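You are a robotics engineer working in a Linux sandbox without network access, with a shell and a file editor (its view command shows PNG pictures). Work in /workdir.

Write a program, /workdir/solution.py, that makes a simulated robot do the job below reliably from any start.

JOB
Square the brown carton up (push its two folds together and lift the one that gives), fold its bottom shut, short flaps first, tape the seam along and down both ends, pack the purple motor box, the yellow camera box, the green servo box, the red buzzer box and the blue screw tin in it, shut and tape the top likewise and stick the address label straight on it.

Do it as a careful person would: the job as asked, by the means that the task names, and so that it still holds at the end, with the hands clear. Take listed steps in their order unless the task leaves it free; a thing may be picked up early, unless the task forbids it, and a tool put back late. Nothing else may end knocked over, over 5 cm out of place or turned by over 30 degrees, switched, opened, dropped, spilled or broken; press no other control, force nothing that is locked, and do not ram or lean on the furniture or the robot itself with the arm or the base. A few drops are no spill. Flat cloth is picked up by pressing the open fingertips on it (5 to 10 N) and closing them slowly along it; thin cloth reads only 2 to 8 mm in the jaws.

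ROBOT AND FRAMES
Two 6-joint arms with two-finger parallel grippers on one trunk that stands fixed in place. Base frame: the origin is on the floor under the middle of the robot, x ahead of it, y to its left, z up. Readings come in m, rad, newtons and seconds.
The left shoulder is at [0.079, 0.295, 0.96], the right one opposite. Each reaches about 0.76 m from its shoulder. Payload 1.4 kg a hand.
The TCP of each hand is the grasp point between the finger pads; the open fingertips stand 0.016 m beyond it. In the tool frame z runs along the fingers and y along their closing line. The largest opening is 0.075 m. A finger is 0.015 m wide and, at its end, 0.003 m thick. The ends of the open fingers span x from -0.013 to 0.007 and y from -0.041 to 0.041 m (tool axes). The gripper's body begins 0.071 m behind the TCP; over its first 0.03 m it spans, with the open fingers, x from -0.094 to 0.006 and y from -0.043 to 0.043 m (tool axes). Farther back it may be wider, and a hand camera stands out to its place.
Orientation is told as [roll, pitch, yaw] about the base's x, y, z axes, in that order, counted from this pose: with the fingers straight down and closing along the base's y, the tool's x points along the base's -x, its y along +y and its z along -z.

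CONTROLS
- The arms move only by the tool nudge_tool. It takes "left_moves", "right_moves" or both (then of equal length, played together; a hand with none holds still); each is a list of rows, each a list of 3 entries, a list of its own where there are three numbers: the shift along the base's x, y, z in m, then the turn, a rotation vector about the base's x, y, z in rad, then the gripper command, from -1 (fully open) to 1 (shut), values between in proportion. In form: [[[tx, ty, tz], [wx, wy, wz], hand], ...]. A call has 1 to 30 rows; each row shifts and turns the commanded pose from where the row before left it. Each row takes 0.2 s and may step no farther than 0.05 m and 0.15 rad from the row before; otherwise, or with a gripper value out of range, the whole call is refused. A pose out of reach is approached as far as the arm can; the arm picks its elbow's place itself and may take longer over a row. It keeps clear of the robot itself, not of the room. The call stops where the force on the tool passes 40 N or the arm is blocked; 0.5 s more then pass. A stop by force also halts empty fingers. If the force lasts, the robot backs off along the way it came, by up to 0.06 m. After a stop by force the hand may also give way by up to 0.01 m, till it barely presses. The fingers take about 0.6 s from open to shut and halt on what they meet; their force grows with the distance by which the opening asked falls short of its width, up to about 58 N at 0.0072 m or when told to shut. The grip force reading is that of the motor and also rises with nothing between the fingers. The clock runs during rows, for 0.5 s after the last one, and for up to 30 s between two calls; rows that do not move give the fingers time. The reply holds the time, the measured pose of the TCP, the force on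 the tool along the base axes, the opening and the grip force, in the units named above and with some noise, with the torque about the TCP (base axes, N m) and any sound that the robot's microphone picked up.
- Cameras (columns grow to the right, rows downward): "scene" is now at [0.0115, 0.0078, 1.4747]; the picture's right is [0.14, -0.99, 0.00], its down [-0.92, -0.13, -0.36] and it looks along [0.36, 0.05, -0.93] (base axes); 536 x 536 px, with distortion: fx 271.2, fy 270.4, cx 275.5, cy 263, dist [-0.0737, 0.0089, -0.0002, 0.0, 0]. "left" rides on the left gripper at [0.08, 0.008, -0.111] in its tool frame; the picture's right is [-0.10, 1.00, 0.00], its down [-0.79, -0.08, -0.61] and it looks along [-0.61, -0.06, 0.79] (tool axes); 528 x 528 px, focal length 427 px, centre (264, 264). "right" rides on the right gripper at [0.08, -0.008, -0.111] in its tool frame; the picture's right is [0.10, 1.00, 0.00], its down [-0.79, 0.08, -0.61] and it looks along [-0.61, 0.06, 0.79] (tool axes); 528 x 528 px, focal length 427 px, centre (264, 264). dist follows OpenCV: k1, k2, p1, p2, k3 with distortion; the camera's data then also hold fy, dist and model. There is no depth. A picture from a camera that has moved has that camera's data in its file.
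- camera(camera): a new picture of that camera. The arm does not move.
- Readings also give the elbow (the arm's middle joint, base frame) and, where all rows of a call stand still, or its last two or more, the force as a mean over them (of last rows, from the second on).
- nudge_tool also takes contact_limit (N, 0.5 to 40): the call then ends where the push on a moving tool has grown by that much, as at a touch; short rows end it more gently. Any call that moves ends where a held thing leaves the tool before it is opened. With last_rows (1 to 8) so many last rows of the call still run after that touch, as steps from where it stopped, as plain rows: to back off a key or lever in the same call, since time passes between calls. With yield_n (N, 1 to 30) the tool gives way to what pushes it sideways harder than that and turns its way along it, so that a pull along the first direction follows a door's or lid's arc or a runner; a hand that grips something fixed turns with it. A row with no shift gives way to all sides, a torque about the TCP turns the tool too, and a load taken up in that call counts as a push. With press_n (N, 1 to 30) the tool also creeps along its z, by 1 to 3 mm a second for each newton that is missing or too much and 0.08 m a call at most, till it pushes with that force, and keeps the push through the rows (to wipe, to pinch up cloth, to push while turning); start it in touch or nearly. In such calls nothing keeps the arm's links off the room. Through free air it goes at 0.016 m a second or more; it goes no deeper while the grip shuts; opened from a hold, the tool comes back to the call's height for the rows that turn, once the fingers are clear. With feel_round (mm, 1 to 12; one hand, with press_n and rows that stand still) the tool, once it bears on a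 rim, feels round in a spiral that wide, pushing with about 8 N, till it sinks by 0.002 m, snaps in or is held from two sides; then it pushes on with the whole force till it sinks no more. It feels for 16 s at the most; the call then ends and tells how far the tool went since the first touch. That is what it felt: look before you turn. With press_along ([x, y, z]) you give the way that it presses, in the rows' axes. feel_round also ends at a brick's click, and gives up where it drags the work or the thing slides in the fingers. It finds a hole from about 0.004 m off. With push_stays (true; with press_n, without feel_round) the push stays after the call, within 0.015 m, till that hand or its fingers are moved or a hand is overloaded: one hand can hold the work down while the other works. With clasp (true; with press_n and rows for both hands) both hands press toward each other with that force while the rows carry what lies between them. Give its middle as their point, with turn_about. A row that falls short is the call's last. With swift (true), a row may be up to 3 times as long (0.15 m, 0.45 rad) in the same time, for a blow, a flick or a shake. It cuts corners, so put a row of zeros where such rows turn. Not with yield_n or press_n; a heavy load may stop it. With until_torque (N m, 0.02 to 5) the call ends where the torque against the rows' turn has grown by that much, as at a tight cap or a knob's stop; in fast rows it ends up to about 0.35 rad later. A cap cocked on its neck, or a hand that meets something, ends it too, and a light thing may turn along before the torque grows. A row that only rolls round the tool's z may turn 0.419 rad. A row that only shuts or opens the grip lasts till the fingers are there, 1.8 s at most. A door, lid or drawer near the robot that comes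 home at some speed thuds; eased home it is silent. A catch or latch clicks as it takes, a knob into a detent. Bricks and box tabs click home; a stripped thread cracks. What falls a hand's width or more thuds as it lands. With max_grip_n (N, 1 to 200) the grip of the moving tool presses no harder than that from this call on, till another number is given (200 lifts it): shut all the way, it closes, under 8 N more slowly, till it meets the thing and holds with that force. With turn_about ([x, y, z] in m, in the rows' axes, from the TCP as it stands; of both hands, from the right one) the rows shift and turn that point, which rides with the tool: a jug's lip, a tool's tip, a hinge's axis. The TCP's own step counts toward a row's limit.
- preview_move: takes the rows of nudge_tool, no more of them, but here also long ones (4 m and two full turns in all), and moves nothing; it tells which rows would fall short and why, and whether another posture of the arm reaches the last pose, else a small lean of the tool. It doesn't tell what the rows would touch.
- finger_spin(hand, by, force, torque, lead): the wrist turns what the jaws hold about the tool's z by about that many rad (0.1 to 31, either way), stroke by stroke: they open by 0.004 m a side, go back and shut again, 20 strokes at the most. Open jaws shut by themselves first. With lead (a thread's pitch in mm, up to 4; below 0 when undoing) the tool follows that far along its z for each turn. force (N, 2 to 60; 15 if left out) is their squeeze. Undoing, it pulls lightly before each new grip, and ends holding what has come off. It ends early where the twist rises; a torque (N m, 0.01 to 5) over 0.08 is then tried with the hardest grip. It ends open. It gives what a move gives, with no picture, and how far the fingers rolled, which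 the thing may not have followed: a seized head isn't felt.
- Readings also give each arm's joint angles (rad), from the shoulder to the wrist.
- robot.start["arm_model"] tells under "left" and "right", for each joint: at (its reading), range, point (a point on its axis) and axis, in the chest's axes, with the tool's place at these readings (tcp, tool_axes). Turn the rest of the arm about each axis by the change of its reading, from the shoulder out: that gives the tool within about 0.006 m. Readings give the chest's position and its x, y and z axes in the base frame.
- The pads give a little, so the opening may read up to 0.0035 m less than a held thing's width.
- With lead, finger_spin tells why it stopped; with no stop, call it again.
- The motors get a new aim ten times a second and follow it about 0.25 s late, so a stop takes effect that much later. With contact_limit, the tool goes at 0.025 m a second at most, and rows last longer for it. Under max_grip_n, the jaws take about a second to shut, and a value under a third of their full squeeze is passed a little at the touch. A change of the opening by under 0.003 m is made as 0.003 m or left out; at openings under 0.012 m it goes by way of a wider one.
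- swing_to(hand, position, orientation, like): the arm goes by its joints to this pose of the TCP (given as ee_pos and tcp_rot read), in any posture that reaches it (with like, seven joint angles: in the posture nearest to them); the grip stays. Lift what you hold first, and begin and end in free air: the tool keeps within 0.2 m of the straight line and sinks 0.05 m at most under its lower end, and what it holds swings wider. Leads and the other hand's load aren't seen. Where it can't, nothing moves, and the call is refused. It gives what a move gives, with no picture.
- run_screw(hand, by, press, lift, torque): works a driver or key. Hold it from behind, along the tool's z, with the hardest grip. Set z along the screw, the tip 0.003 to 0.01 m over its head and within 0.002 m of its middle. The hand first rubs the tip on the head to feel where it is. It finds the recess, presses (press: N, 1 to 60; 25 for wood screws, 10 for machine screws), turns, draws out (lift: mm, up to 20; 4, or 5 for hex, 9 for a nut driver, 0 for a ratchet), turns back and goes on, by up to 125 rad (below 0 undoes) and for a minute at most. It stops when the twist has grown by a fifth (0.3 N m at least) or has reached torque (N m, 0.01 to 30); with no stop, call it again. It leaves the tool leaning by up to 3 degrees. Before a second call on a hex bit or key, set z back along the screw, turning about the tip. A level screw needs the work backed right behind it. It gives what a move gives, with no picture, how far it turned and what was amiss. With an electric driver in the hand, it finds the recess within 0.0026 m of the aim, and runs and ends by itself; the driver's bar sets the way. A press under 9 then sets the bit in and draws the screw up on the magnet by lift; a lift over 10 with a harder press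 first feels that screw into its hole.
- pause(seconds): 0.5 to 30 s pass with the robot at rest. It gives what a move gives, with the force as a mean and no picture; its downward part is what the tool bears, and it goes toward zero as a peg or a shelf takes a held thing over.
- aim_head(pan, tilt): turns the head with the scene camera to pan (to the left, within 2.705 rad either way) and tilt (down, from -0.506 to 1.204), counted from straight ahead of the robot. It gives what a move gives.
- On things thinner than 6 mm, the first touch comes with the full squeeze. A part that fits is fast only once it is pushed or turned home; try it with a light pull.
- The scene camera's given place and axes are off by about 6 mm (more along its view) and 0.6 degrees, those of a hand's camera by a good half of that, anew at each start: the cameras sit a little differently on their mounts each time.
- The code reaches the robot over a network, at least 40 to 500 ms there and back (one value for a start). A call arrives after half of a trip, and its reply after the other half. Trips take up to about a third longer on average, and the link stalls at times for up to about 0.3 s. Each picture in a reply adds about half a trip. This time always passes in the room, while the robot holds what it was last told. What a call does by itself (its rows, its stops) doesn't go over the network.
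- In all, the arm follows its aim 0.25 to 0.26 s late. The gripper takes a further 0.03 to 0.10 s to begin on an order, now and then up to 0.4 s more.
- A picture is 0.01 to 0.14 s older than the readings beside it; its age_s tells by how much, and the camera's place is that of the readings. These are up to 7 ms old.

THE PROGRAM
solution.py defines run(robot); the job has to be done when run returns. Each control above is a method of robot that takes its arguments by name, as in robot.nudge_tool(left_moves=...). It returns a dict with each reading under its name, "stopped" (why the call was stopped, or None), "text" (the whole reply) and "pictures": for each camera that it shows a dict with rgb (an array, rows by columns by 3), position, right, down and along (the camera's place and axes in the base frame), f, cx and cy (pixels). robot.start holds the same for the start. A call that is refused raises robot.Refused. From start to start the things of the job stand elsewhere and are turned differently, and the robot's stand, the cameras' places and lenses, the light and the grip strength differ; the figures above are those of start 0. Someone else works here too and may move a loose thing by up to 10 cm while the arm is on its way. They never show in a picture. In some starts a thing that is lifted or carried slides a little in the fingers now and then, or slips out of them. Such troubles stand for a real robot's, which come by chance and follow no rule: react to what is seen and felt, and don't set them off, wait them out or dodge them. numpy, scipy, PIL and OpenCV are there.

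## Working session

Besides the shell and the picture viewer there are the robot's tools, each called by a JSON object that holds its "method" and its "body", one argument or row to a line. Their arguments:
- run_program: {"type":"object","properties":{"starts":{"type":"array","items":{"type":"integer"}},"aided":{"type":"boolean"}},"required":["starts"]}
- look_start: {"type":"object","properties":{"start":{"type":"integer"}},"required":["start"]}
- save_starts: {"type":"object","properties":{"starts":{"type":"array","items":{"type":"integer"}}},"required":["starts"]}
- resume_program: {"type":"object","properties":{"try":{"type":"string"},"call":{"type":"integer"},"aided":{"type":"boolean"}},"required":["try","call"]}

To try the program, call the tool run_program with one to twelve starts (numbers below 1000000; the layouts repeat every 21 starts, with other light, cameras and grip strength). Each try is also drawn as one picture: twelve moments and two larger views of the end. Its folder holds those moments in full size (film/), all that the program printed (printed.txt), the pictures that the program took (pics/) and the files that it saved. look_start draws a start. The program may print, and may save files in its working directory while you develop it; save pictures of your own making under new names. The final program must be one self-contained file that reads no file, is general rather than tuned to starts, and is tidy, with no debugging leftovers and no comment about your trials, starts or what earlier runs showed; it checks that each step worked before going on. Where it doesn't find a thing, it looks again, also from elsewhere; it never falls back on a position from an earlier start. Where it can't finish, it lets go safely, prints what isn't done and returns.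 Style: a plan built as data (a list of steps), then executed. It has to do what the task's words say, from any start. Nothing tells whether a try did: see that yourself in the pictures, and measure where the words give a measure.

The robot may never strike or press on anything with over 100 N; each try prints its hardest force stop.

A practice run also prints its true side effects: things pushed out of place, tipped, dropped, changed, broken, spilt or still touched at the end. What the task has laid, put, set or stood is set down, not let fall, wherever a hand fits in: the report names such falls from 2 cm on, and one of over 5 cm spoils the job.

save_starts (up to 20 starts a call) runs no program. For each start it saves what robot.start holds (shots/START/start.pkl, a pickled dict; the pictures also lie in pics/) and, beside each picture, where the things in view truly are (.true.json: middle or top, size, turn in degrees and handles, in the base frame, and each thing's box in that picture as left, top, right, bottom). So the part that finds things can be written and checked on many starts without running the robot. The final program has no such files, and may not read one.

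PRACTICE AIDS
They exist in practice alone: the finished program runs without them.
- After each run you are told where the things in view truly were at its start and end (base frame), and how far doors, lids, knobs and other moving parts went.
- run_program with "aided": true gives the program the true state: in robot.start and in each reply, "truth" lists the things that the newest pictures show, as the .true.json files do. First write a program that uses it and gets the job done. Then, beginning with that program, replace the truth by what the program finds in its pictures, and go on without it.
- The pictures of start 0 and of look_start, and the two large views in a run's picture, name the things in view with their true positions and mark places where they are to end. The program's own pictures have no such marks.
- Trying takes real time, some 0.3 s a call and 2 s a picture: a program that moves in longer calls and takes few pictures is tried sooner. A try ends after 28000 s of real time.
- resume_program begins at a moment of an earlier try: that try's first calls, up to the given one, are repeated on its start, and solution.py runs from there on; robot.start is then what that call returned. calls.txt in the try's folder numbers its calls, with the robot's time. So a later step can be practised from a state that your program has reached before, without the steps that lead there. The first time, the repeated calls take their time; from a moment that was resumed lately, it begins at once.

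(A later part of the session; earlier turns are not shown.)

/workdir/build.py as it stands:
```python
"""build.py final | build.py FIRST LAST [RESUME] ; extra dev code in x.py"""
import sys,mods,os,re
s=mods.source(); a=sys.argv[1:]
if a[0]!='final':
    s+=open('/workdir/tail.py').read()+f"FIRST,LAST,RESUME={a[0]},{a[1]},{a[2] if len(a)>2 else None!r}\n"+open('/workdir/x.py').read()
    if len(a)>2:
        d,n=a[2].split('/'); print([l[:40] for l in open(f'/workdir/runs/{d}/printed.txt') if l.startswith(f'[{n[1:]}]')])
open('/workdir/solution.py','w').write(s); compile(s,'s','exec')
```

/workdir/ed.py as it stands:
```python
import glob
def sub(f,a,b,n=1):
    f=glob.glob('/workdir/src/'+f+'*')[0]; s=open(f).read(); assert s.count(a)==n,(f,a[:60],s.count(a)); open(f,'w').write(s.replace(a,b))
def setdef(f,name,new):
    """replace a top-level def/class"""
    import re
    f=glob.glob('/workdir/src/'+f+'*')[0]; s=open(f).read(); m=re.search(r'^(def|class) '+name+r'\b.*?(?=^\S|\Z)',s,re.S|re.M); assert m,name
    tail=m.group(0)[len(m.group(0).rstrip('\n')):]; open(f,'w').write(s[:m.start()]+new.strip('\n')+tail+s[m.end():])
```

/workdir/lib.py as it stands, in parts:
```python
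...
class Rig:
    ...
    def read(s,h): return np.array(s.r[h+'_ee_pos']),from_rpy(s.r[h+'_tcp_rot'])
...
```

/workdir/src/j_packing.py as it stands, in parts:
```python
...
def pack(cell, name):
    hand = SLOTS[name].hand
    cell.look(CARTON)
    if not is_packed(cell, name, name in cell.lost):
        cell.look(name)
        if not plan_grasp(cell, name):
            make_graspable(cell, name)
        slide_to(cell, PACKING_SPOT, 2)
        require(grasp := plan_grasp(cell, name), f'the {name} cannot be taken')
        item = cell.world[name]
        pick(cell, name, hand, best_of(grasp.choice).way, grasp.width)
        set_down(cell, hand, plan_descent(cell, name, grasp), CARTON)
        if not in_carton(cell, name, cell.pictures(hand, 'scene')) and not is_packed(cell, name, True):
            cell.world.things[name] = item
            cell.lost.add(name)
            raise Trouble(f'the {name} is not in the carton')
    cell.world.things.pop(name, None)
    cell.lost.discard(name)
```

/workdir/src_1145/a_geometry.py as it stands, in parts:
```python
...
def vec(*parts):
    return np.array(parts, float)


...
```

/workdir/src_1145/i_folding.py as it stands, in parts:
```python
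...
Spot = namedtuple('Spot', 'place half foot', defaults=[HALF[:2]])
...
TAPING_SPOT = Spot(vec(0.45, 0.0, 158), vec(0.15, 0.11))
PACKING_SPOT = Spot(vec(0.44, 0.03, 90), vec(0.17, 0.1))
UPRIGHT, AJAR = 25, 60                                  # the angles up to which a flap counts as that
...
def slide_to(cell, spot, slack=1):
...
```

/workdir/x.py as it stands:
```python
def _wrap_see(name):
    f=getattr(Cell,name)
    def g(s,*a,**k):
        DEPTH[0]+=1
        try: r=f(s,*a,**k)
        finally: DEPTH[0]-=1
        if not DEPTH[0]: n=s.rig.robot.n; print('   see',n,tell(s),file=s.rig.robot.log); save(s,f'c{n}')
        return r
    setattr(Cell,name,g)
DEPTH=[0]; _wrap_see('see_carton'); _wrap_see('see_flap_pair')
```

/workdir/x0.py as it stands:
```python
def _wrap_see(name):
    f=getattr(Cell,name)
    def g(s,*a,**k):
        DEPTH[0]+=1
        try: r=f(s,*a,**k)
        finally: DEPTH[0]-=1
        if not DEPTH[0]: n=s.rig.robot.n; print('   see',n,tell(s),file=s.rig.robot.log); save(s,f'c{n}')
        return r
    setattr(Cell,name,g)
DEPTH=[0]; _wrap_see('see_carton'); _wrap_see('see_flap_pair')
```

```bash
cd /workdir && python - <<'E'
from ed import *
sub('i',"PACKING_SPOT = Spot(vec(0.44, 0.03, 90)","PACKING_SPOT = Spot(vec(0.44, 0.015, 90)")
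sub('j',"slide_to(cell, PACKING_SPOT, 2)","slide_to(cell, PACKING_SPOT, 1.5)")
E
export OMP_NUM_THREADS=1 OPENBLAS_NUM_THREADS=1; (LAST=18 NOISE=11 python dry.py 0 1 2 3 4 5 6 7 8 9 10 > g1.txt 2>&1 &); LAST=18 NOISE=12 python dry.py 11 12 13 14 15 16 17 18 19 20 > g2.txt 2>&1; sleep 20; cat g1.txt g2.txt | sed -E 's/\[1\][^[]*//' | cut -c1-330
```

```text
0 853s/36s [2] aside yellow 0.25 [15] aside red 0.04
1 830s/26s [5] aside blue 0.05 [14] aside green 0.04
2 832s/28s 
3 797s/22s 
4 799s/23s [13] aside yellow 0.03
5 801s/22s [6] aside green 0.18
6 747s/22s 
7 844s/24s [13] pack:r m0.09
8 768s/27s 
9 790s/25s [2] aside green 0.12
11 680s/18s 
12 867s/32s 
13 907s/29s [5] aside blue 0.14
14 825s/25s [10] aside green 0.14
15 789s/29s 
16 766s/23s 
17 805s/24s 
18 804s/30s 
19 806s/25s 
20 831s/22s [15] aside red 0.02
```

```bash
cd /workdir && cat g1.txt | tail -1 | cut -c1-200; cp x0.py x.py; python build.py 0 23; rm -rf src_1150; cp -r src src_1150; export OMP_NUM_THREADS=1 OPENBLAS_NUM_THREADS=1; nohup sh -c 'NOISE=13 python dry.py > g3.txt 2>&1; NOISE=14 python dry.py > g4.txt 2>&1; NOISE=15 python dry.py > g5.txt 2>&1' >/dev/null 2>&1 &
```

```text
10 859s/26s [1] aside yellow 0.06, push 0.52,-0.02,112, aside yellow 0.08, aside blue 0.14, push 0.54,-0.05,95
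```

{"method": "run_program", "body": {
  "starts": [42,44,45,67,47,48,70,50]
}}

```text
start 42: the program ran to its end; ended at 1454 s after 841 calls; force stops 0; side effects: none; picture: runs/105_start42/film.png
truly, at the start (base frame, m): brown carton middle [0.474, 0.125, 0.742], turned -84.0 degrees; purple motor box middle [0.327, 0.268, 0.764], turned 173.0 degrees; brown carton inside top [0.435, 0.121, 0.818], turned -84.0 degrees; yellow camera box middle [0.305, -0.027, 0.758], turned -64.0 degrees; green servo box middle [0.518, -0.181, 0.757], turned -82.0 degrees; red buzzer box middle [0.36, 0.368, 0.753], turned 116.0 degrees; blue screw tin middle [0.39, -0.179, 0.756], turned 145.0 degrees; address label middle [0.439, 0.341, 0.815], turned -95.0 degrees; label feeder middle [0.465, 0.338, 0.777], turned -95.0 degrees; brown carton back bottom flap middle [0.406, -0.033, 0.751], turned to 0.0 degrees (shut 90.0, open 0.0); brown carton right bottom flap middle [0.413, -0.068, 0.744], turned to -0.0 degrees (shut 90.0, open 0.0); brown carton left bottom flap middle [0.391, 0.151, 0.748], turned to 0.0 degrees (shut 90.0, open 0.0); brown carton front bottom flap middle [0.391, 0.116, 0.742], turned to 0.0 degrees (shut 90.0, open 0.0); brown carton left wall middle [0.47, 0.159, 0.748], turned to 2.0 degrees (shut 90.0, open 0.0); brown carton back wall middle [0.489, -0.025, 0.751], turned to 178.0 degrees (shut 90.0, open 0.0); brown carton left top flap middle [0.55, 0.168, 0.748], turned to 0.0 degrees (shut 90.0, open 0.0)
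truly, at the end (base frame, m): brown carton middle [0.407, -0.065, 0.787], turned 156.0 degrees; address label middle [0.455, 0.033, 0.835], turned -114.0 degrees; label feeder middle [0.465, 0.338, 0.777], turned -95.0 degrees; red tape gun middle [0.5, -0.315, 0.769], turned -1.0 degrees; brown carton right top flap middle [0.371, 0.035, 0.829], turned to 89.9 degrees (shut 90.0, open 0.0)
truly, parts that move: brown carton back bottom flap turns from 90 (shut) to 0 (open) degrees: 0 at the start, -16.9 to 90.4 on the way, 90 at the end; brown carton right bottom flap turns from 90 (shut) to 0 (open) degrees: -0 at the start, -0 to 172 on the way, 89.7 at the end; brown carton left bottom flap turns from 90 (shut) to 0 (open) degrees: 0 at the start, 0 to 172 on the way, 89.7 at the end; brown carton front bottom flap turns from 90 (shut) to 0 (open) degrees: 0 at the start, -1.6 to 90.4 on the way, 90 at the end; brown carton left wall turns from 90 (shut) to 0 (open) degrees: 2 at the start, 2 to 134.8 on the way, 89.6 at the end; brown carton back wall turns from 90 (shut) to 0 (open) degrees: 178 at the start, 45.2 to 178 on the way, 90.4 at the end; brown carton left top flap turns from 90 (shut) to 0 (open) degrees: 0 at the start, -63.6 to 139.7 on the way, 90 at the end; brown carton front top flap turns from 90 (shut) to 0 (open) degrees: 0 at the start, -1.2 to 90.2 on the way, 90 at the end
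   T 82 no room because of the green servo box and the blue screw tin ['square_up:1797', 'push_carton:1773', 'need_room:1304']
   T 229 no room because of the green servo box ['lay_gun_crosswise:2491', 'need_room:1304']
   T 265 no room because of the yellow camera box ['slide_to:1931', 'drag:1892', 'need_room:1304']
   T 441 the purple motor box is not where it was ['pack:2329', 'pick:2156', 'confirm:1425']
pack the purple motor box: the purple motor box is not where it was
   ! 838 ['put_gun_back:2508', 'lay_gun:2458']  ["row 1 (row 1: the arm can't take that pose from this posture; short by 0.0 m and 0.052 r
[23] c841 1454s cpu0 take the hands clear: mine 0.444,0.005,156 sk89 fl[90 90 90 90]

start 44: the program ran to its end; ended at 1422 s after 805 calls; force stops 0; side effects: none; picture: runs/105_start44/film.png
truly, at the start (base frame, m): purple motor box middle [0.436, 0.332, 0.764], turned 169.0 degrees; brown carton inside top [0.453, 0.143, 0.818], turned -99.0 degrees; yellow camera box middle [0.454, -0.148, 0.758], turned -100.0 degrees; green servo box middle [0.39, -0.246, 0.757], turned 171.0 degrees; red buzzer box middle [0.422, 0.42, 0.753], turned -129.0 degrees; blue screw tin middle [0.523, -0.183, 0.756], turned -99.0 degrees; address label middle [0.543, 0.365, 0.815], turned -119.0 degrees; red tape gun middle [0.592, -0.311, 0.769], turned 0.0 degrees
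truly, at the end (base frame, m): brown carton middle [0.409, -0.069, 0.787], turned 158.0 degrees; address label middle [0.436, -0.031, 0.835], turned -111.0 degrees; label feeder middle [0.566, 0.353, 0.777], turned -119.0 degrees; red tape gun middle [0.598, -0.312, 0.769], turned 0.0 degrees
truly, parts that move: brown carton left bottom flap turns from 90 (shut) to 0 (open) degrees: 0 at the start, 0 to 172 on the way, 89.7 at the end; brown carton front bottom flap turns from 90 (shut) to 0 (open) degrees: 0 at the start, -2 to 90.4 on the way, 89.9 at the end; brown carton left wall turns from 90 (shut) to 0 (open) degrees: 2 at the start, 2 to 135 on the way, 89.6 at the end; brown carton left top flap turns from 90 (shut) to 0 (open) degrees: 0 at the start, -63.3 to 139.3 on the way, 89.7 at the end; brown carton back bottom flap turns from 90 (shut) to 0 (open) degrees: 0 at the start, -10.5 to 90.4 on the way, 90 at the end; brown carton back wall turns from 90 (shut) to 0 (open) degrees: 178 at the start, 45 to 178 on the way, 90.4 at the end; brown carton back top flap turns from 90 (shut) to 0 (open) degrees: 0 at the start, 0 to 90 on the way, 89.7 at the end; brown carton front top flap turns from 90 (shut) to 0 (open) degrees: 0 at the start, -1.5 to 90.2 on the way, 89.6 at the end
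   T 47 no room because of the yellow camera box ['square_up:1793', 'plan_opening:1591']
   T 97 no room because of the blue screw tin ['square_up:1797', 'push_carton:1773', 'need_room:1304']
   T 219 no room because of the blue screw tin ['lay_gun_crosswise:2491', 'need_room:1304']
   T 473 the green servo box is not where it was ['pack:2329', 'pick:2156', 'confirm:1425']
pack the green servo box: the green servo box is not where it was
   T 476 no room because of the green servo box ['slide_to:1931', 'drag:1892', 'need_room:1304']
[23] c805 1422s cpu0 take the hands clear: mine 0.439,0.004,158 sk89 fl[90 90 90 90]

start 45: the program ran to its end; ended at 1574 s after 766 calls; force stops 0; side effects: none; picture: runs/105_start45/film.png
truly, at the start (base frame, m): purple motor box middle [0.49, 0.267, 0.764], turned -114.0 degrees; brown carton inside top [0.507, 0.092, 0.818], turned -104.0 degrees; yellow camera box middle [0.497, -0.228, 0.758], turned 149.0 degrees; green servo box middle [0.407, -0.197, 0.757], turned -119.0 degrees; red buzzer box middle [0.499, 0.398, 0.753], turned 1.0 degrees; blue screw tin middle [0.584, -0.226, 0.756], turned -147.0 degrees; address label middle [0.636, 0.291, 0.815], turned -73.0 degrees; brown carton back bottom flap middle [0.426, -0.042, 0.751], turned to 0.0 degrees (shut 90.0, open 0.0); brown carton back wall middle [0.507, -0.063, 0.751], turned to 178.0 degrees (shut 90.0, open 0.0); brown carton front bottom flap middle [0.464, 0.103, 0.742], turned to 0.0 degrees (shut 90.0, open 0.0); brown carton left bottom flap middle [0.476, 0.136, 0.748], turned to 0.0 degrees (shut 90.0, open 0.0); brown carton back top flap middle [0.589, -0.084, 0.751], turned to 0.0 degrees (shut 90.0, open 0.0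); brown carton left wall middle [0.554, 0.116, 0.748], turned to 2.0 degrees (shut 90.0, open 0.0)
truly, at the end (base frame, m): brown carton middle [0.43, -0.075, 0.787], turned 159.0 degrees; address label middle [0.47, 0.029, 0.835], turned -110.0 degrees; red tape gun middle [0.582, -0.346, 0.769], turned -5.0 degrees
truly, parts that move: brown carton back bottom flap turns from 90 (shut) to 0 (open) degrees: 0 at the start, -10.1 to 90.4 on the way, 90 at the end; brown carton back wall turns from 90 (shut) to 0 (open) degrees: 178 at the start, 45 to 178 on the way, 90.5 at the end; brown carton front bottom flap turns from 90 (shut) to 0 (open) degrees: 0 at the start, -0.5 to 90.4 on the way, 90 at the end; brown carton left bottom flap turns from 90 (shut) to 0 (open) degrees: 0 at the start, 0 to 172 on the way, 89.7 at the end; brown carton back top flap turns from 90 (shut) to 0 (open) degrees: 0 at the start, 0 to 90.3 on the way, 89.8 at the end; brown carton left wall turns from 90 (shut) to 0 (open) degrees: 2 at the start, 2 to 135 on the way, 89.5 at the end; brown carton right bottom flap turns from 90 (shut) to 0 (open) degrees: -0 at the start, -0 to 172 on the way, 89.7 at the end; brown carton front top flap turns from 90 (shut) to 0 (open) degrees: 0 at the start, -0.6 to 90.3 on the way, 89.6 at the end
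   T 81 no room because of the yellow camera box and the green servo box and t ['square_up:1797', 'push_carton:1773', 'need_room:1304']
[23] c766 1573s cpu0 take the hands clear: mine 0.461,-0.004,159 sk89 fl[90 90 90 90]

start 67: the program ran to its end; ended at 1571 s after 800 calls; force stops 0; side effects: none; picture: runs/105_start67/film.png
truly, at the start (base frame, m): brown carton middle [0.453, 0.122, 0.742], turned -90.0 degrees; purple motor box middle [0.457, 0.342, 0.764], turned 11.0 degrees; brown carton inside top [0.414, 0.122, 0.818], turned -90.0 degrees; yellow camera box middle [0.638, -0.199, 0.758], turned -35.0 degrees; green servo box middle [0.503, -0.2, 0.757], turned -158.0 degrees; red buzzer box middle [0.374, 0.324, 0.753], turned 97.0 degrees; blue screw tin middle [0.631, -0.108, 0.756], turned -2.0 degrees; address label middle [0.608, 0.371, 0.815], turned -114.0 degrees; brown carton left bottom flap middle [0.373, 0.157, 0.748], turned to 0.0 degrees (shut 90.0, open 0.0); red tape gun middle [0.534, -0.318, 0.769], turned 3.0 degrees; brown carton front bottom flap middle [0.37, 0.122, 0.742], turned to 0.0 degrees (shut 90.0, open 0.0); brown carton left wall middle [0.453, 0.157, 0.748], turned to 2.0 degrees (shut 90.0, open 0.0); brown carton left top flap middle [0.533, 0.158, 0.748], turned to 0.0 degrees (shut 90.0, open 0.0); brown carton front top flap middle [0.537, 0.122, 0.742], turned to 0.0 degrees (shut 90.0, open 0.0); brown carton back bottom flap middle [0.37, -0.028, 0.751], turned to 0.0 degrees (shut 90.0, open 0.0); brown carton back wall middle [0.454, -0.028, 0.751], turned to 178.0 degrees (shut 90.0, open 0.0)
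truly, at the end (base frame, m): brown carton middle [0.448, -0.065, 0.787], turned 157.0 degrees; address label middle [0.498, 0.032, 0.835], turned -113.0 degrees; red tape gun middle [0.538, -0.32, 0.769], turned 2.0 degrees; label feeder middle [0.632, 0.36, 0.777], turned -114.0 degrees
truly, parts that move: brown carton left bottom flap turns from 90 (shut) to 0 (open) degrees: 0 at the start, -0.1 to 172 on the way, 89.7 at the end; brown carton front bottom flap turns from 90 (shut) to 0 (open) degrees: 0 at the start, -0.7 to 90.4 on the way, 90 at the end; brown carton left wall turns from 90 (shut) to 0 (open) degrees: 2 at the start, 2 to 135 on the way, 89.8 at the end; brown carton left top flap turns from 90 (shut) to 0 (open) degrees: 0 at the start, -65 to 136.5 on the way, 90 at the end; brown carton front top flap turns from 90 (shut) to 0 (open) degrees: 0 at the start, -4.6 to 90.3 on the way, 89.8 at the end; brown carton back bottom flap turns from 90 (shut) to 0 (open) degrees: 0 at the start, -10.8 to 90.4 on the way, 90 at the end; brown carton back wall turns from 90 (shut) to 0 (open) degrees: 178 at the start, 45 to 178 on the way, 90.2 at the end; brown carton back top flap turns from 90 (shut) to 0 (open) degrees: 0 at the start, 0 to 90.3 on the way, 90.2 at the end
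   T 44 no room because of the blue screw tin ['square_up:1798', 'slide_carton:1714', 'need_room:1304']
   T 75 no room because of the green servo box ['square_up:1793', 'plan_opening:1591']
   T 125 no room because of the yellow camera box ['square_up:1797', 'push_carton:1773', 'need_room:1304']
[23] c800 1570s cpu0 take the hands clear: mine 0.483,0.006,157 sk89 fl[90 90 90 90]

start 47: the program ran to its end; ended at 1379 s after 750 calls; force stops 0; side effects: none; picture: runs/105_start47/film.png
truly, at the start (base frame, m): brown carton middle [0.507, 0.151, 0.742], turned -73.0 degrees; purple motor box middle [0.435, 0.322, 0.764], turned 174.0 degrees; brown carton inside top [0.469, 0.14, 0.818], turned -73.0 degrees; yellow camera box middle [0.499, -0.205, 0.758], turned -109.0 degrees; green servo box middle [0.414, -0.146, 0.757], turned -101.0 degrees; red buzzer box middle [0.521, 0.447, 0.753], turned -84.0 degrees; blue screw tin middle [0.598, -0.147, 0.756], turned -107.0 degrees; address label middle [0.609, 0.369, 0.815], turned -79.0 degrees; brown carton left bottom flap middle [0.421, 0.162, 0.748], turned to 0.0 degrees (shut 90.0, open 0.0); brown carton front bottom flap middle [0.427, 0.127, 0.742], turned to 0.0 degrees (shut 90.0, open 0.0); brown carton left wall middle [0.497, 0.185, 0.748], turned to 2.0 degrees (shut 90.0, open 0.0); brown carton left top flap middle [0.574, 0.208, 0.748], turned to 0.0 degrees (shut 90.0, open 0.0); brown carton front top flap middle [0.588, 0.175, 0.742], turned to 0.0 degrees (shut 90.0, open 0.0); brown carton back bottom flap middle [0.47, -0.017, 0.751], turned to 0.0 degrees (shut 90.0, open 0.0); red tape gun middle [0.565, -0.312, 0.769], turned -1.0 degrees; brown carton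 back wall middle [0.55, 0.007, 0.751], turned to 178.0 degrees (shut 90.0, open 0.0)
truly, at the end (base frame, m): brown carton middle [0.431, -0.061, 0.787], turned 157.0 degrees; address label middle [0.477, 0.036, 0.835], turned -113.0 degrees; red tape gun middle [0.569, -0.313, 0.769], turned -1.0 degrees; label feeder middle [0.635, 0.374, 0.777], turned -79.0 degrees
truly, parts that move: brown carton left bottom flap turns from 90 (shut) to 0 (open) degrees: 0 at the start, 0 to 172 on the way, 89.7 at the end; brown carton front bottom flap turns from 90 (shut) to 0 (open) degrees: 0 at the start, -4.6 to 90.4 on the way, 90 at the end; brown carton left wall turns from 90 (shut) to 0 (open) degrees: 2 at the start, 2 to 92.1 on the way, 89.8 at the end; brown carton left top flap turns from 90 (shut) to 0 (open) degrees: 0 at the start, -65.8 to 136.5 on the way, 89.8 at the end; brown carton front top flap turns from 90 (shut) to 0 (open) degrees: 0 at the start, -0.4 to 90.3 on the way, 90.1 at the end; brown carton back bottom flap turns from 90 (shut) to 0 (open) degrees: 0 at the start, -11 to 90.4 on the way, 90 at the end; brown carton back wall turns from 90 (shut) to 0 (open) degrees: 178 at the start, 45.3 to 178 on the way, 90.2 at the end; brown carton back top flap turns from 90 (shut) to 0 (open) degrees: 0 at the start, 0 to 90.3 on the way, 90.1 at the end
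   T 46 no room because of the blue screw tin ['square_up:1793', 'plan_opening:1591']
   T 94 no room because of the yellow camera box and the green servo box ['square_up:1797', 'push_carton:1773', 'need_room:1304']
[23] c750 1379s cpu0 take the hands clear: mine 0.468,0.007,157 sk90 fl[90 90 90 90]

start 48: the program ran to its end; ended at 1446 s after 776 calls; force stops 0; side effects: none; picture: runs/105_start48/film.png
truly, at the start (base frame, m): brown carton middle [0.529, 0.112, 0.742], turned -105.0 degrees; purple motor box middle [0.372, 0.34, 0.764], turned 4.0 degrees; brown carton inside top [0.491, 0.122, 0.818], turned -105.0 degrees; yellow camera box middle [0.369, -0.192, 0.758], turned -81.0 degrees; green servo box middle [0.607, -0.193, 0.757], turned -42.0 degrees; red buzzer box middle [0.363, 0.436, 0.753], turned 180.0 degrees; blue screw tin middle [0.508, -0.188, 0.756], turned -65.0 degrees; address label middle [0.471, 0.349, 0.815], turned -79.0 degrees; label feeder middle [0.496, 0.354, 0.777], turned -79.0 degrees; brown carton left bottom flap middle [0.462, 0.167, 0.748], turned to 0.0 degrees (shut 90.0, open 0.0); brown carton front bottom flap middle [0.449, 0.134, 0.742], turned to 0.0 degrees (shut 90.0, open 0.0); brown carton left wall middle [0.539, 0.146, 0.748], turned to 2.0 degrees (shut 90.0, open 0.0); brown carton back bottom flap middle [0.409, -0.011, 0.751], turned to 0.0 degrees (shut 90.0, open 0.0); red tape gun middle [0.578, -0.322, 0.769], turned 3.0 degrees; brown carton left top flap middle [0.616, 0.124, 0.748], turned to 0.0 degrees (shut 90.0, open 0.0); brown carton back wall middle [0.49, -0.033, 0.751], turned to 178.0 degrees (shut 90.0, open 0.0)
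truly, at the end (base frame, m): brown carton middle [0.404, -0.07, 0.787], turned 157.0 degrees; address label middle [0.447, 0.031, 0.835], turned -113.0 degrees; label feeder middle [0.496, 0.354, 0.777], turned -79.0 degrees; red tape gun middle [0.581, -0.322, 0.769], turned 4.0 degrees
truly, parts that move: brown carton left bottom flap turns from 90 (shut) to 0 (open) degrees: 0 at the start, 0 to 172 on the way, 89.7 at the end; brown carton front bottom flap turns from 90 (shut) to 0 (open) degrees: 0 at the start, -0.6 to 90.4 on the way, 90 at the end; brown carton left wall turns from 90 (shut) to 0 (open) degrees: 2 at the start, 2 to 135 on the way, 89.5 at the end; brown carton back bottom flap turns from 90 (shut) to 0 (open) degrees: 0 at the start, -15.9 to 90.4 on the way, 90 at the end; brown carton left top flap turns from 90 (shut) to 0 (open) degrees: 0 at the start, -64.4 to 139.6 on the way, 90 at the end; brown carton back wall turns from 90 (shut) to 0 (open) degrees: 178 at the start, 45 to 178 on the way, 90.4 at the end; brown carton right wall turns from 90 (shut) to 0 (open) degrees: 2 at the start, 2 to 135 on the way, 89.5 at the end; brown carton back top flap turns from 90 (shut) to 0 (open) degrees: 0 at the start, 0 to 90.3 on the way, 90.2 at the end
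   T 80 no room because of the yellow camera box and the green servo box and t ['square_up:1797', 'push_carton:1773', 'need_room:1304']
[23] c776 1446s cpu0 take the hands clear: mine 0.443,0.003,158 sk90 fl[90 90 90 90]

start 70: the program ran to its end; ended at 1551 s after 828 calls; force stops 0; side effects: none; picture: runs/105_start70/film.png
truly, at the start (base frame, m): purple motor box middle [0.495, 0.318, 0.764], turned -114.0 degrees; brown carton inside top [0.515, 0.149, 0.818], turned -107.0 degrees; yellow camera box middle [0.535, -0.198, 0.758], turned 83.0 degrees; green servo box middle [0.419, -0.129, 0.757], turned -23.0 degrees; red buzzer box middle [0.475, 0.447, 0.753], turned 17.0 degrees; blue screw tin middle [0.673, -0.146, 0.756], turned -75.0 degrees; address label middle [0.593, 0.375, 0.815], turned -99.0 degrees; blue parts dish middle [0.04, 0.87, 0.76], turned 0.0 degrees; red tape gun middle [0.58, -0.314, 0.769], turned 2.0 degrees
truly, at the end (base frame, m): brown carton middle [0.448, -0.068, 0.787], turned 158.0 degrees; address label middle [0.495, 0.032, 0.835], turned -111.0 degrees; label feeder middle [0.619, 0.371, 0.777], turned -99.0 degrees; red tape gun middle [0.581, -0.319, 0.769], turned 1.0 degrees
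truly, parts that move: brown carton left bottom flap turns from 90 (shut) to 0 (open) degrees: 0 at the start, -0.2 to 172 on the way, 89.7 at the end; brown carton front bottom flap turns from 90 (shut) to 0 (open) degrees: 0 at the start, -0.1 to 90.4 on the way, 90 at the end; brown carton left wall turns from 90 (shut) to 0 (open) degrees: 2 at the start, 2 to 135 on the way, 89.5 at the end; brown carton back bottom flap turns from 90 (shut) to 0 (open) degrees: 0 at the start, -10.6 to 90.4 on the way, 90 at the end; brown carton back wall turns from 90 (shut) to 0 (open) degrees: 178 at the start, 45 to 178 on the way, 90.5 at the end; brown carton right wall turns from 90 (shut) to 0 (open) degrees: 2 at the start, 2 to 135 on the way, 89.5 at the end; brown carton back top flap turns from 90 (shut) to 0 (open) degrees: 0 at the start, 0 to 90.3 on the way, 90 at the end; brown carton right top flap turns from 90 (shut) to 0 (open) degrees: -0 at the start, -65.2 to 137 on the way, 89.7 at the end
   T 81 no room because of the yellow camera box and the green servo box and t ['square_up:1797', 'push_carton:1773', 'need_room:1304']
   T 113 no room because of the purple motor box ['square_up:1797', 'push_carton:1773', 'need_room:1304']
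   T 246 no room because of the yellow camera box ['lay_gun_crosswise:2491', 'need_room:1304']
   T 282 no room because of the green servo box ['slide_to:1931', 'drag:1892', 'need_room:1304']
[23] c828 1550s cpu0 take the hands clear: mine 0.477,0.004,158 sk89 fl[90 90 90 90]

start 50: the program ran to its end; ended at 1230 s after 663 calls; force stops 4, the hardest at 43 N; side effects: none; picture: runs/105_start50/film.png
truly, at the start (base frame, m): brown carton middle [0.465, 0.035, 0.742], turned -90.0 degrees; purple motor box middle [0.463, 0.357, 0.764], turned -120.0 degrees; brown carton inside top [0.425, 0.035, 0.818], turned -90.0 degrees; yellow camera box middle [0.45, -0.274, 0.758], turned -167.0 degrees; green servo box middle [0.322, -0.367, 0.757], turned 95.0 degrees; red buzzer box middle [0.347, 0.336, 0.753], turned 57.0 degrees; blue screw tin middle [0.562, -0.26, 0.756], turned 14.0 degrees; address label middle [0.495, 0.245, 0.815], turned -90.0 degrees; brown carton back bottom flap middle [0.381, -0.115, 0.751], turned to 0.0 degrees (shut 90.0, open 0.0); brown carton left bottom flap middle [0.385, 0.07, 0.748], turned to 0.0 degrees (shut 90.0, open 0.0); brown carton front bottom flap middle [0.381, 0.035, 0.742], turned to 0.0 degrees (shut 90.0, open 0.0); brown carton back wall middle [0.465, -0.115, 0.751], turned to 178.0 degrees (shut 90.0, open 0.0); brown carton left wall middle [0.465, 0.07, 0.748], turned to 2.0 degrees (shut 90.0, open 0.0); label feeder middle [0.521, 0.245, 0.777], turned -90.0 degrees; brown carton back top flap middle [0.549, -0.115, 0.751], turned to 0.0 degrees (shut 90.0, open 0.0); brown carton left top flap middle [0.545, 0.07, 0.748], turned to 0.0 degrees (shut 90.0, open 0.0)
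truly, at the end (base frame, m): brown carton middle [0.434, -0.086, 0.787], turned 159.0 degrees; purple motor box middle [0.45, -0.05, 0.767], turned 164.0 degrees; brown carton inside top [0.461, -0.014, 0.748], turned 159.0 degrees; yellow camera box middle [0.484, 0.01, 0.763], turned -18.0 degrees; green servo box middle [0.431, 0.022, 0.764], turned -110.0 degrees; red buzzer box middle [0.534, -0.041, 0.76], turned 71.0 degrees; blue screw tin middle [0.375, 0.008, 0.763], turned 132.0 degrees; address label middle [0.495, 0.245, 0.815], turned -90.0 degrees; red tape gun middle [0.521, -0.407, 0.769], turned 55.0 degrees; label feeder middle [0.521, 0.245, 0.777], turned -90.0 degrees; brown carton front top flap middle [0.435, -0.081, 0.871], turned to 8.0 degrees (shut 90.0, open 0.0); brown carton back top flap middle [0.485, 0.058, 0.871], turned to 1.4 degrees (shut 90.0, open 0.0)
truly, parts that move: brown carton back bottom flap turns from 90 (shut) to 0 (open) degrees: 0 at the start, -10.9 to 90.4 on the way, 90 at the end; brown carton left bottom flap turns from 90 (shut) to 0 (open) degrees: 0 at the start, 0 to 172 on the way, 89.7 at the end; brown carton front bottom flap turns from 90 (shut) to 0 (open) degrees: 0 at the start, -1.8 to 90.4 on the way, 90 at the end; brown carton back wall turns from 90 (shut) to 0 (open) degrees: 178 at the start, 45 to 178 on the way, 91.1 at the end; brown carton left wall turns from 90 (shut) to 0 (open) degrees: 2 at the start, 2 to 135 on the way, 88.9 at the end; brown carton back top flap turns from 90 (shut) to 0 (open) degrees: 0 at the start, 0 to 9.2 on the way, 1.4 at the end; brown carton left top flap turns from 90 (shut) to 0 (open) degrees: 0 at the start, -62.3 to 138.1 on the way, 83.5 at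 the end; brown carton front top flap turns from 90 (shut) to 0 (open) degrees: 0 at the start, -1.2 to 19.4 on the way, 8 at the end
uare the carton up: the blue screw tin is not where it was
   T 133 no room because of the blue screw tin ['square_up:1797', 'push_carton:1773', 'need_room:1304']
   T 149 no room because of the yellow camera box ['square_up:1797', 'push_carton:1773', 'need_room:1304']
   T 264 no room because of the blue screw tin ['lay_gun_crosswise:2493', 'take_gun:2431']
   ! 614 ['fold_long_flaps:2028', 'sweep_flap_pair:2006'] stopped in row 3 (right hand): the force on the tool passed its limit  
   T 614 a move was stopped in row 3 (right hand): the force on the tool passed ['fold_long_flaps:2028', 'sweep_flap_pair:2006', 'go:545']
fold the top's long flaps: a move was stopped in row 3 (right hand): the force on the tool passed its limit at 42 N (the readings are from after the stop); the commanded pose is now the measured one
   ! 629 ['fold_long_flaps:2028', 'sweep_flap_pair:2006'] stopped in row 3 (right hand): the force on the tool passed its limit  
   T 629 a move was stopped in row 3 (right hand): the force on the tool passed ['fold_long_flaps:2028', 'sweep_flap_pair:2006', 'go:545']
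fold the top's long flaps: a move was stopped in row 3 (right hand): the force on the tool passed its limit at 43 N (the readings are from after the stop); the commanded pose is now the measured one
   ! 644 ['fold_long_flaps:2028', 'sweep_flap_pair:2006'] stopped in row 3 (right hand): the force on the tool passed its limit  
   T 644 a move was stopped in row 3 (right hand): the force on the tool passed ['fold_long_flaps:2028', 'sweep_flap_pair:2006', 'go:545']
fold the top's long flaps: a move was stopped in row 3 (right hand): the force on the tool passed its limit at 42 N (the readings are from after the stop); the commanded pose is now the measured one
   ! 659 ['fold_long_flaps:2028', 'sweep_flap_pair:2006'] stopped in row 3 (right hand): the force on the tool passed its limit  
   T 659 a move was stopped in row 3 (right hand): the force on the tool passed ['fold_long_flaps:2028', 'sweep_flap_pair:2006', 'go:545']
fold the top's long flaps: a move was stopped in row 3 (right hand): the force on the tool passed its limit at 42 N (the readings are from after the stop); the commanded pose is now the measured one
[19] c663 1230s cpu5 fold the top's long fl: mine 0.448,-0.014,159 sk89 fl[ 0 72  9 81]
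FAILED a move was stopped in row 3 (right hand): the force on the tool passed its limit at 42 N (the readings are from after the stop); the commanded pose is now the measured one
```

```bash
cd /workdir; cat runs/105_start50/steps.txt | tail -9 | cut -c1-140; sed -n '/^570 /,/^618 /p' runs/105_start50/log.txt | cut -c1-170; cat g3.txt g4.txt g5.txt | grep -c .; grep FAIL g3.txt g4.txt g5.txt | sed -E 's/\[1\][^[]*//' | cut -c1-400
```

```text
[10] c443 827s cpu4 turn it for packing: mine 0.442,-0.013,91 sk87 fl[ 2  0 -1  3]
[11] c456 853s cpu4 bend the top's short f: mine 0.440,-0.014,90 sk87 fl[  2 -27  -2 -30]
[12] c476 888s cpu4 pack the purple motor : mine 0.440,-0.014,90 sk87 fl[  2 -27  -2 -30]
[13] c498 925s cpu4 pack the yellow camera: mine 0.437,-0.013,91 sk88 fl[  2 -27  -2 -29]
[14] c520 962s cpu3 pack the green servo b: mine 0.437,-0.014,90 sk87 fl[  2 -27  -2 -29]
[15] c542 999s cpu3 pack the red buzzer bo: mine 0.438,-0.013,90 sk87 fl[  2 -27  -2 -30]
[16] c570 1051s cpu4 pack the blue screw ti: mine 0.438,-0.013,90 sk87 fl[  2 -27  -3 -30]
[17] c593 1109s cpu3 fold the top's short f: mine 0.437,-0.013,90 sk87 fl[ 0 82  0 83]
[18] c604 1133s cpu2 turn the carton for ta: mine 0.451,-0.001,156 sk87 fl[-1 77  0 81]
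570 0 right <genexpr>:2315/view:1367   
571 1056 18 park:1337/travel_both:1328 lF[2 1 0] o62.9 343.9,419.3,297.9 rF[ 3 -2  3] o54.4 341.4,-413.3,299.2  
572 0 scene g:3032/see_carton:1450   
   see 572 mine 0.437,-0.013,90 sk87 fl[  2 -27  -3 -29]
573 1062 18 approach_carton:1436/travel_both:1328 lF[2 0 1] o0.0 431.1,172.2,121.3 rF[-3  0  1] o0.0 442.2,-197.5,123.5  
574 0 scene approach_carton:1437/confirm:1412   
575 1063 1 fold_top_short_flaps:2061/sweep_flap_pair:2006 lF[-4  0  1] o0.0 434.1,171.9,122.4 rF[-4  1  1] o0.0 442.5,-197.6,123.5  
576 1064 3 fold_top_short_flaps:2061/sweep_flap_pair:2006 lF[2 0 2] o0.0 432.8,149.7,119.7 rF[ 6 -1 -1] o0.0 442.0,-175.5,116.6  
577 1065 2 fold_top_short_flaps:2061/sweep_flap_pair:2006 lF[ 1  2 -3] o0.0 432.5,137.6,123.5 rF[ 2 -1 -1] o0.0 441.0,-163.5,125.5  
578 1066 2 fold_top_short_flaps:2061/sweep_flap_pair:2006 lF[ 0  0 -2] o0.0 436.3,124.3,132.9 rF[ 2 -2 -1] o0.0 440.2,-153.5,132.0  
579 1068 2 fold_top_short_flaps:2061/sweep_flap_pair:2006 lF[ 6  1 -1] o0.0 435.8,115.1,135.8 rF[ 6 -2 -2] o0.0 439.5,-140.2,137.5  
580 1069 2 fold_top_short_flaps:2061/sweep_flap_pair:2006 lF[-1  3 -1] o0.0 436.0,102.3,138.0 rF[ 6 -2  0] o0.0 438.9,-128.0,137.1  
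581 1070 2 fold_top_short_flaps:2061/sweep_flap_pair:2006 lF[-4  4  1] o0.0 438.6,87.2,138.3 rF[ 5 -3  0] o0.0 436.5,-115.7,135.1  
582 1071 2 fold_top_short_flaps:2061/sweep_flap_pair:2006 lF[-6  3  2] o0.0 436.8,77.3,131.3 rF[-4 -3  2] o0.0 436.4,-103.9,133.8  
583 1072 2 fold_top_short_flaps:2061/sweep_flap_pair:2006 lF[-7  4  3] o0.0 437.2,65.9,123.7 rF[-4 -4  4] o0.0 435.7,-92.0,125.6  
584 1073 2 fold_top_short_flaps:2061/sweep_flap_pair:2006 lF[-4  3  6] o0.0 437.7,57.8,114.1 rF[-6 -3  5] o0.0 435.2,-82.9,114.5  
585 1074 2 fold_top_short_flaps:2061/sweep_flap_pair:2006 lF[-6  4  6] o0.0 438.3,52.4,101.8 rF[-3 -2  6] o0.0 435.3,-78.5,102.8  
586 1076 2 fold_top_short_flaps:2061/sweep_flap_pair:2006 lF[-7  4  4] o0.0 439.1,51.4,87.8 rF[-5 -2  6] o0.0 435.5,-77.3,88.1  
587 1077 2 fold_top_short_flaps:2061/sweep_flap_pair:2006 lF[-4  1  4] o0.0 445.9,47.5,79.3 rF[2 1 6] o0.0 442.2,-74.9,77.2  
588 1078 3 fold_top_short_flaps:2061/sweep_flap_pair:2006 lF[ 0 -4  3] o0.0 440.5,54.2,63.8 rF[0 3 3] o0.0 437.6,-81.3,63.6  
589 1079 2 fold_top_short_flaps:2061/sweep_flap_pair:2006 lF[-1 -5  6] o0.0 444.7,52.5,58.9 rF[-1  4  5] o0.0 438.7,-85.2,55.2  
590 1102 pause fold_top_short_flaps:2061/sweep_flap_pair:2012   
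591 1105 12 fold_top_short_flaps:2061/sweep_flap_pair:2013 lF[ 5 -1 -1] o0.0 442.5,93.3,151.0 rF[4 1 0] o0.0 442.2,-118.9,150.4  
592 1109 17 park:1337/travel_both:1328 lF[ 0  0 -2] o0.0 343.4,420.1,298.2 rF[1 0 1] o0.0 345.8,-417.4,297.3  
593 0 scene g:3032/see_carton:1450   
   see 593 mine 0.437,-0.013,90 sk87 fl[ 0 82  0 83]
   see 593 mine 0.437,-0.013,90 sk87 fl[ 0 80  0 82]
594 1116 17 drag:1912/travel:1317 lF[-2  2  1] o49.6 361.9,-23.9,194.0  
595 0 scene drag:1913/confirm:1412   
596 1117 1 drag:1914/follow:552 lF[-4  4 -1] o49.6 361.9,-24.3,194.1  
597 1118 4 drag:1914/follow:552 lF[-1  0  1] o49.6 359.7,-26.7,137.0  
598 1120 4 slide_to:1931/drag:1915 lF[ 3 -1  4] o2.6 361.9,-27.9,136.0  
599 1124 18 slide_to:1931/drag:1916 lF[-5  6 -2] o2.6 433.4,-78.3,137.4  
600 1125 1 slide_to:1931/drag:1917 lF[-4  7 -2] o2.6 433.7,-78.1,137.3  
601 1127 4 slide_to:1931/drag:1919 lF[-4  6 -1] o39.6 435.0,-80.2,138.9  
602 1128 2 slide_to:1931/drag:1920 lF[-1  0 -2] o39.6 438.9,-83.6,192.2  
603 1133 21 park:1339/travel:1317 lF[4 2 2] o39.6 343.0,422.4,299.1  
604 0 scene slide_to:1926/look:1391   
   see 604 mine 0.451,-0.001,156 sk87 fl[-1 77  0 81]
   see 604 mine 0.451,-0.001,156 sk87 fl[-1 74  0 81]
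605 1138 13 approach_carton:1436/travel_both:1328 lF[-7  1 -1] o0.0 493.0,110.3,151.0 rF[ 1 -1  2] o0.0 406.8,-108.7,152.9  
606 0 scene approach_carton:1437/confirm:1412   
607 1140 1 fold_long_flaps:2028/sweep_flap_pair:2006 lF[-8  1 -1] o0.0 494.2,109.1,151.5 rF[-4 -1  0] o0.0 406.7,-109.1,151.9  
608 1141 3 fold_long_flaps:2028/sweep_flap_pair:2006 lF[ 8 -1 -1] o0.0 484.8,89.7,146.2 rF[-6 -3 -1] o0.0 413.9,-90.2,151.6  
609 1142 3 fold_long_flaps:2028/sweep_flap_pair:2006 lF[ 9 -2  0] o0.0 479.4,74.0,150.2 rF[-5 -3 -1] o0.0 423.7,-77.8,152.7  
610 1143 2 fold_long_flaps:2028/sweep_flap_pair:2006 lF[7 3 1] o0.0 478.3,71.1,149.4 rF[-7 -6  1] o0.0 424.6,-71.9,150.0  
611 1144 2 fold_long_flaps:2028/sweep_flap_pair:2006 lF[9 7 4] o0.0 476.6,64.8,148.3 rF[-7 -8  2] o0.0 426.7,-62.7,145.8  
612 1146 3 fold_long_flaps:2028/sweep_flap_pair:2006 lF[ 7 13  8] o0.0 476.0,59.9,143.2 rF[ -7 -13   6] o0.0 427.0,-58.3,141.5  
613 1147 3 fold_long_flaps:2028/sweep_flap_pair:2006 lF[ 7 21 16] o0.0 475.5,56.9,139.1 rF[ -9 -24  18] o0.0 427.1,-55.5,139.5  
614 1148 3 fold_long_flaps:2028/sweep_flap_pair:2006 lF[-4  5 -1] o0.0 481.1,64.2,135.1 rF[ 5 -5  8] o0.0 427.1,-57.5,140.1 stopped in row 3 (right hand): the force on th
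615 1151 12 fold_long_flaps:2028/sweep_flap_pair:2009 lF[-8  1 -1] o0.0 490.2,99.3,152.5 rF[ 5  1 -1] o0.0 408.4,-106.4,145.3  
616 1153 4 let_go_safely:2907 lF[-9  1 -3] o0.0 491.1,99.2,194.2  
617 1154 4 let_go_safely:2907 rF[ 0  1 -3] o0.0 409.6,-105.4,184.5  
618 1158 13 park:1337/travel_both:1328 lF[3 2 3] o0.0 334.3,408.0,299.0 rF[ 2 -2  2] o0.0 341.6,-417.5,295.6  
63
g3.txt:0 670s/22s [2] aside yellow 0.23 [14] aside green 0.00, <the green servo box cannot be taken> FAIL @pack:2327/<lambda>:54/require:34
g4.txt:7 637s/17s [12] pack:l m0.08 [14] <the green servo box cannot be taken> FAIL @pack:2327/<lambda>:54/require:34
g4.txt:14 751s/28s [2] aside green 0.03, aside green 0.29 [14] STUCK green 0.00, aside green 0.00, <the green servo box cannot be taken> FAIL @pack:2327/<lambda>:54/require:34
```

```bash
cd /workdir && ls runs/105_start50/pics | grep png | tail -32 | tr '\n' ' '; cat pv.py | head -20; python pv.py 105_start50 3 400 572:200,190,150 593:200,190,150 604:200,190,150 606:200,190,150 619:200,190,150 568
```

```text
533_right.png 534_scene.png 541_scene.png 550_right.png 551_scene.png 553_scene.png 555_left.png 556_scene.png 563_scene.png 572_left.png 573_scene.png 575_scene.png 577_right.png 578_scene.png 585_scene.png 594_right.png 595_scene.png 597_scene.png 599_left.png 601_right.png 603_scene.png 605_scene.png 624_scene.png 626_scene.png 635_scene.png 637_scene.png 650_scene.png 652_scene.png 665_scene.png 667_scene.png 680_scene.png 682_scene.png """pv.py [run] cols size call[:x,y,w] ... : montage of the pictures taken at these calls"""
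import sys,glob,cv2,numpy as np,os
def files(d):
    C=[int(l.split()[0]) for l in open(d+'/log.txt') if l.split()[2] in('scene','left','right')]
    F=sorted([f for f in glob.glob(d+'/pics/*.png') if not os.path.basename(f).startswith('000_')],key=lambda f:int(os.path.basename(f).split('_')[0]))
    return dict(zip(C[::-1],F[::-1]))
if __name__=='__main__':
    a=sys.argv[1:]; d=sorted(glob.glob('/workdir/runs/*'))[-1]
    if '_' in a[0]: d='/workdir/runs/'+a.pop(0)
    cols,size=int(a[0]),int(a[1]); M=files(d); I=[]
    for t in a[2:]:
        c,*r=t.split(':'); im=cv2.imread(M[int(c)])
        if r: x,y,w=map(int,r[0].split(',')); im=im[y:y+w,x:x+w]
        im=cv2.resize(im,(size,size),interpolation=cv2.INTER_CUBIC); cv2.putText(im,c,(4,18),0,0.6,(255,255,255),2); I.append(im)
    I+=[I[0]*0]*(-len(I)%cols); cv2.imwrite('/workdir/v/a.png',np.vstack([np.hstack(I[i:i+cols]) for i in range(0,len(I),cols)]))
```

View /workdir/v/a.png

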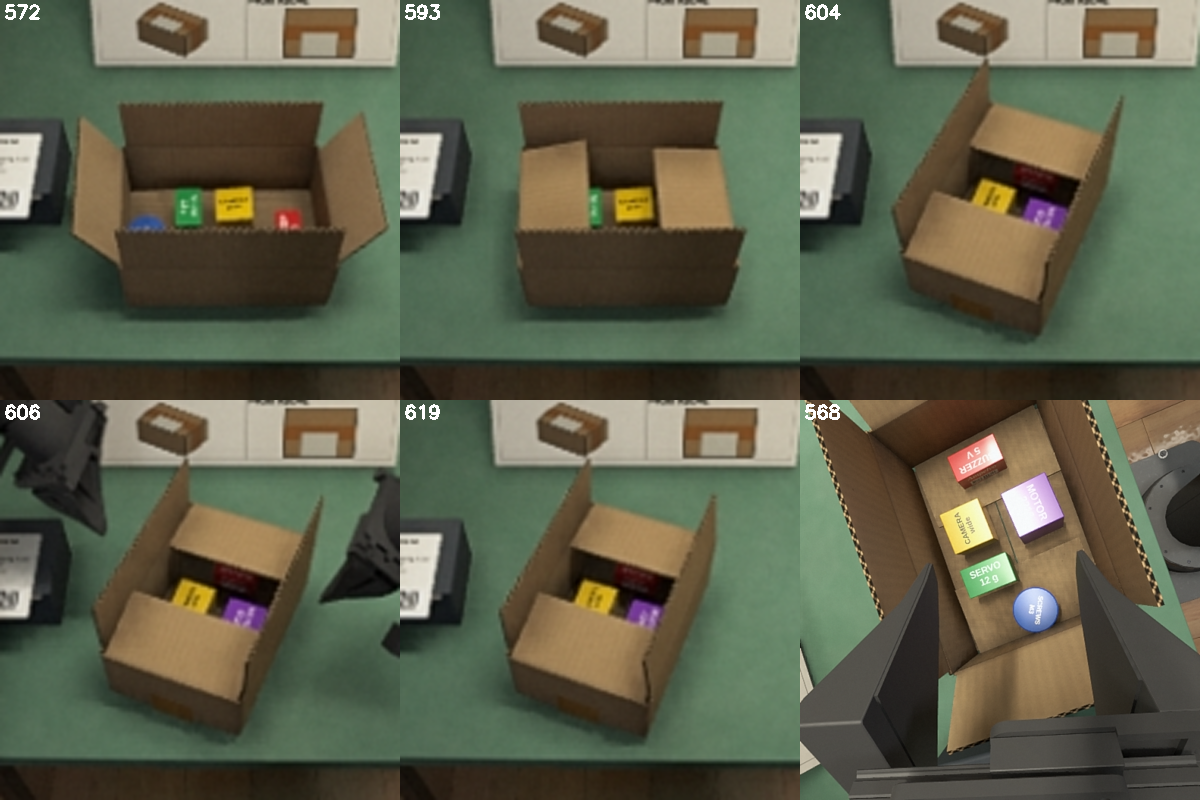

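```bash
cd /workdir && for d in runs/104* runs/105*; do echo -n "${d#runs/} "; python - $d <<'E'
import sys,re
L=open(sys.argv[1]+'/log.txt').read().split('\n')
i=[k for k,l in enumerate(L) if 'pause fold_top_short' in l][0]
see=[l for l in L[:i] if 'see' in l and 'mine' in l][-1]; cx,cy=map(float,see.split('mine ')[1].split(',')[:2])
m=re.findall(r'([lr])F\[(.*?)\] o\S+ (\S+)',L[i-1]); o=''
for h,F,p in m:
    x,y,z=map(float,p.split(',')); s=abs(y-cy*1000); import math
    o+=f'{h} F[{F}] s{s:.0f} z{z:.0f} th{90+math.degrees(math.atan2(90-z+4.4,111.5-s-7.9)):.0f}  '
S=[l.split('fl')[1] for l in L[i:] if 'see' in l and 'mine' in l][:4]
j=[k for k,l in enumerate(L) if k>i and 'fold_long_flaps' in l and 'sweep' in l][:12]
Fm=max(max(abs(float(v)) for v in F.split()) for k in j for h,F,p in re.findall(r'([lr])F\[(.*?)\] o\S+ (\S+)',L[k]))
print(o,' '.join(S),'Fmax',Fm)
E
done
```

```text
104_start117 l F[ 1 -4  5] s70 z56 th139  r F[-1  4  5] s71 z54 th141   [-1 83  0 82] [-1 83  0 81] [ 0 81 -1 81] [ 0 80 -1 80] Fmax 11.0
104_start22 l F[-1 -4  6] s70 z56 th139  r F[-1  4  6] s70 z55 th139   [ 1 88 -1 83] [ 1 86 -1 83] [ 0 83 -1 81] [ 0 81 -1 80] Fmax 11.0
104_start30 l F[ 0 -4  5] s71 z56 th139  r F[-2  3  5] s72 z54 th142   [ 0 88  1 83] [ 0 86  1 82] [-1 82 -1 80] [-1 80 -1 80] Fmax 11.0
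104_start32 l F[ 0 -4  6] s71 z56 th139  r F[-1  4  5] s71 z55 th141   [ 0 88  0 82] [ 0 86  0 82] [ 0 83  0 80] [ 0 81  0 80] Fmax 12.0
104_start34 l F[-1 -3  5] s71 z55 th141  r F[0 4 6] s70 z55 th140   [ 0 88  0 82] [ 0 87  0 81] [ 0 83 -1 80] [-1 80 -1 80] Fmax 10.0
104_start35 l F[ 0 -4  6] s70 z56 th139  r F[0 5 6] s69 z55 th139   [ 1 88 -3 83] [ 1 86 -2 82] [ 0 84 -1 81] [ 0 82 -1 81] Fmax 10.0
104_start37 l F[-2 -4  5] s71 z55 th140  r F[-2  4  5] s71 z56 th140   [ 0 87 -1 82] [ 0 85 -1 82] [ 0 84  0 81] [ 0 83  0 81] Fmax 10.0
104_start57 l F[-2 -4  5] s71 z55 th140  r F[-1  4  5] s71 z57 th139   [ 0 87 -1 82] [ 0 85 -1 81] [ 0 82 -1 80] [ 0 81 -1 80] Fmax 12.0
105_start42 l F[ 1 -3  5] s72 z55 th141  r F[-2  3  5] s72 z53 th143   [ 0 89  0 84] [ 0 87  0 83] [ 0 84 -1 82] [ 0 82 -1 82] Fmax 10.0
105_start44 l F[-1 -4  5] s70 z56 th139  r F[-1  3  5] s72 z55 th141   [ 1 89 -2 84] [ 1 88 -2 83] [ 0 86 -1 84] [ 0 85 -1 84] Fmax 10.0
105_start45 l F[-1 -3  5] s71 z56 th140  r F[-2  3  8] s72 z54 th142   [ 1 88 -1 84] [ 1 87 -1 84] [ 0 84  0 84] [ 0 82  0 84] Fmax 11.0
105_start47 l F[ 0 -4  6] s68 z56 th137  r F[-3  4  6] s70 z55 th139   [ 1 88 -1 83] [ 1 86 -1 82] [ 0 83  0 81] [ 0 82  0 80] Fmax 11.0
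105_start48 l F[-2 -4  5] s71 z56 th139  r F[-1  4  7] s71 z56 th140   [ 2 89 -3 83] [ 2 87 -3 83] [ 0 84 -2 83] [ 0 82 -1 83] Fmax 10.0
105_start50 l F[-1 -5  6] s66 z59 th133  r F[-1  4  5] s72 z55 th141   [ 0 82  0 83] [ 0 80  0 82] [-1 77  0 81] [-1 74  0 81] Fmax 24.0
105_start67 l F[-1 -4  6] s68 z57 th136  r F[-1  4  6] s68 z55 th138   [ 1 89 -1 83] [ 1 87 -1 82] [ 0 84 -1 81] [ 0 82 -1 80] Fmax 10.0
105_start70 l F[ 0 -4  5] s71 z54 th141  r F[-1  4  5] s70 z55 th140   [ 0 88 -1 83] [ 0 86 -1 82] [ 0 82 -1 82] [ 0 81 -1 82] Fmax 10.0
```

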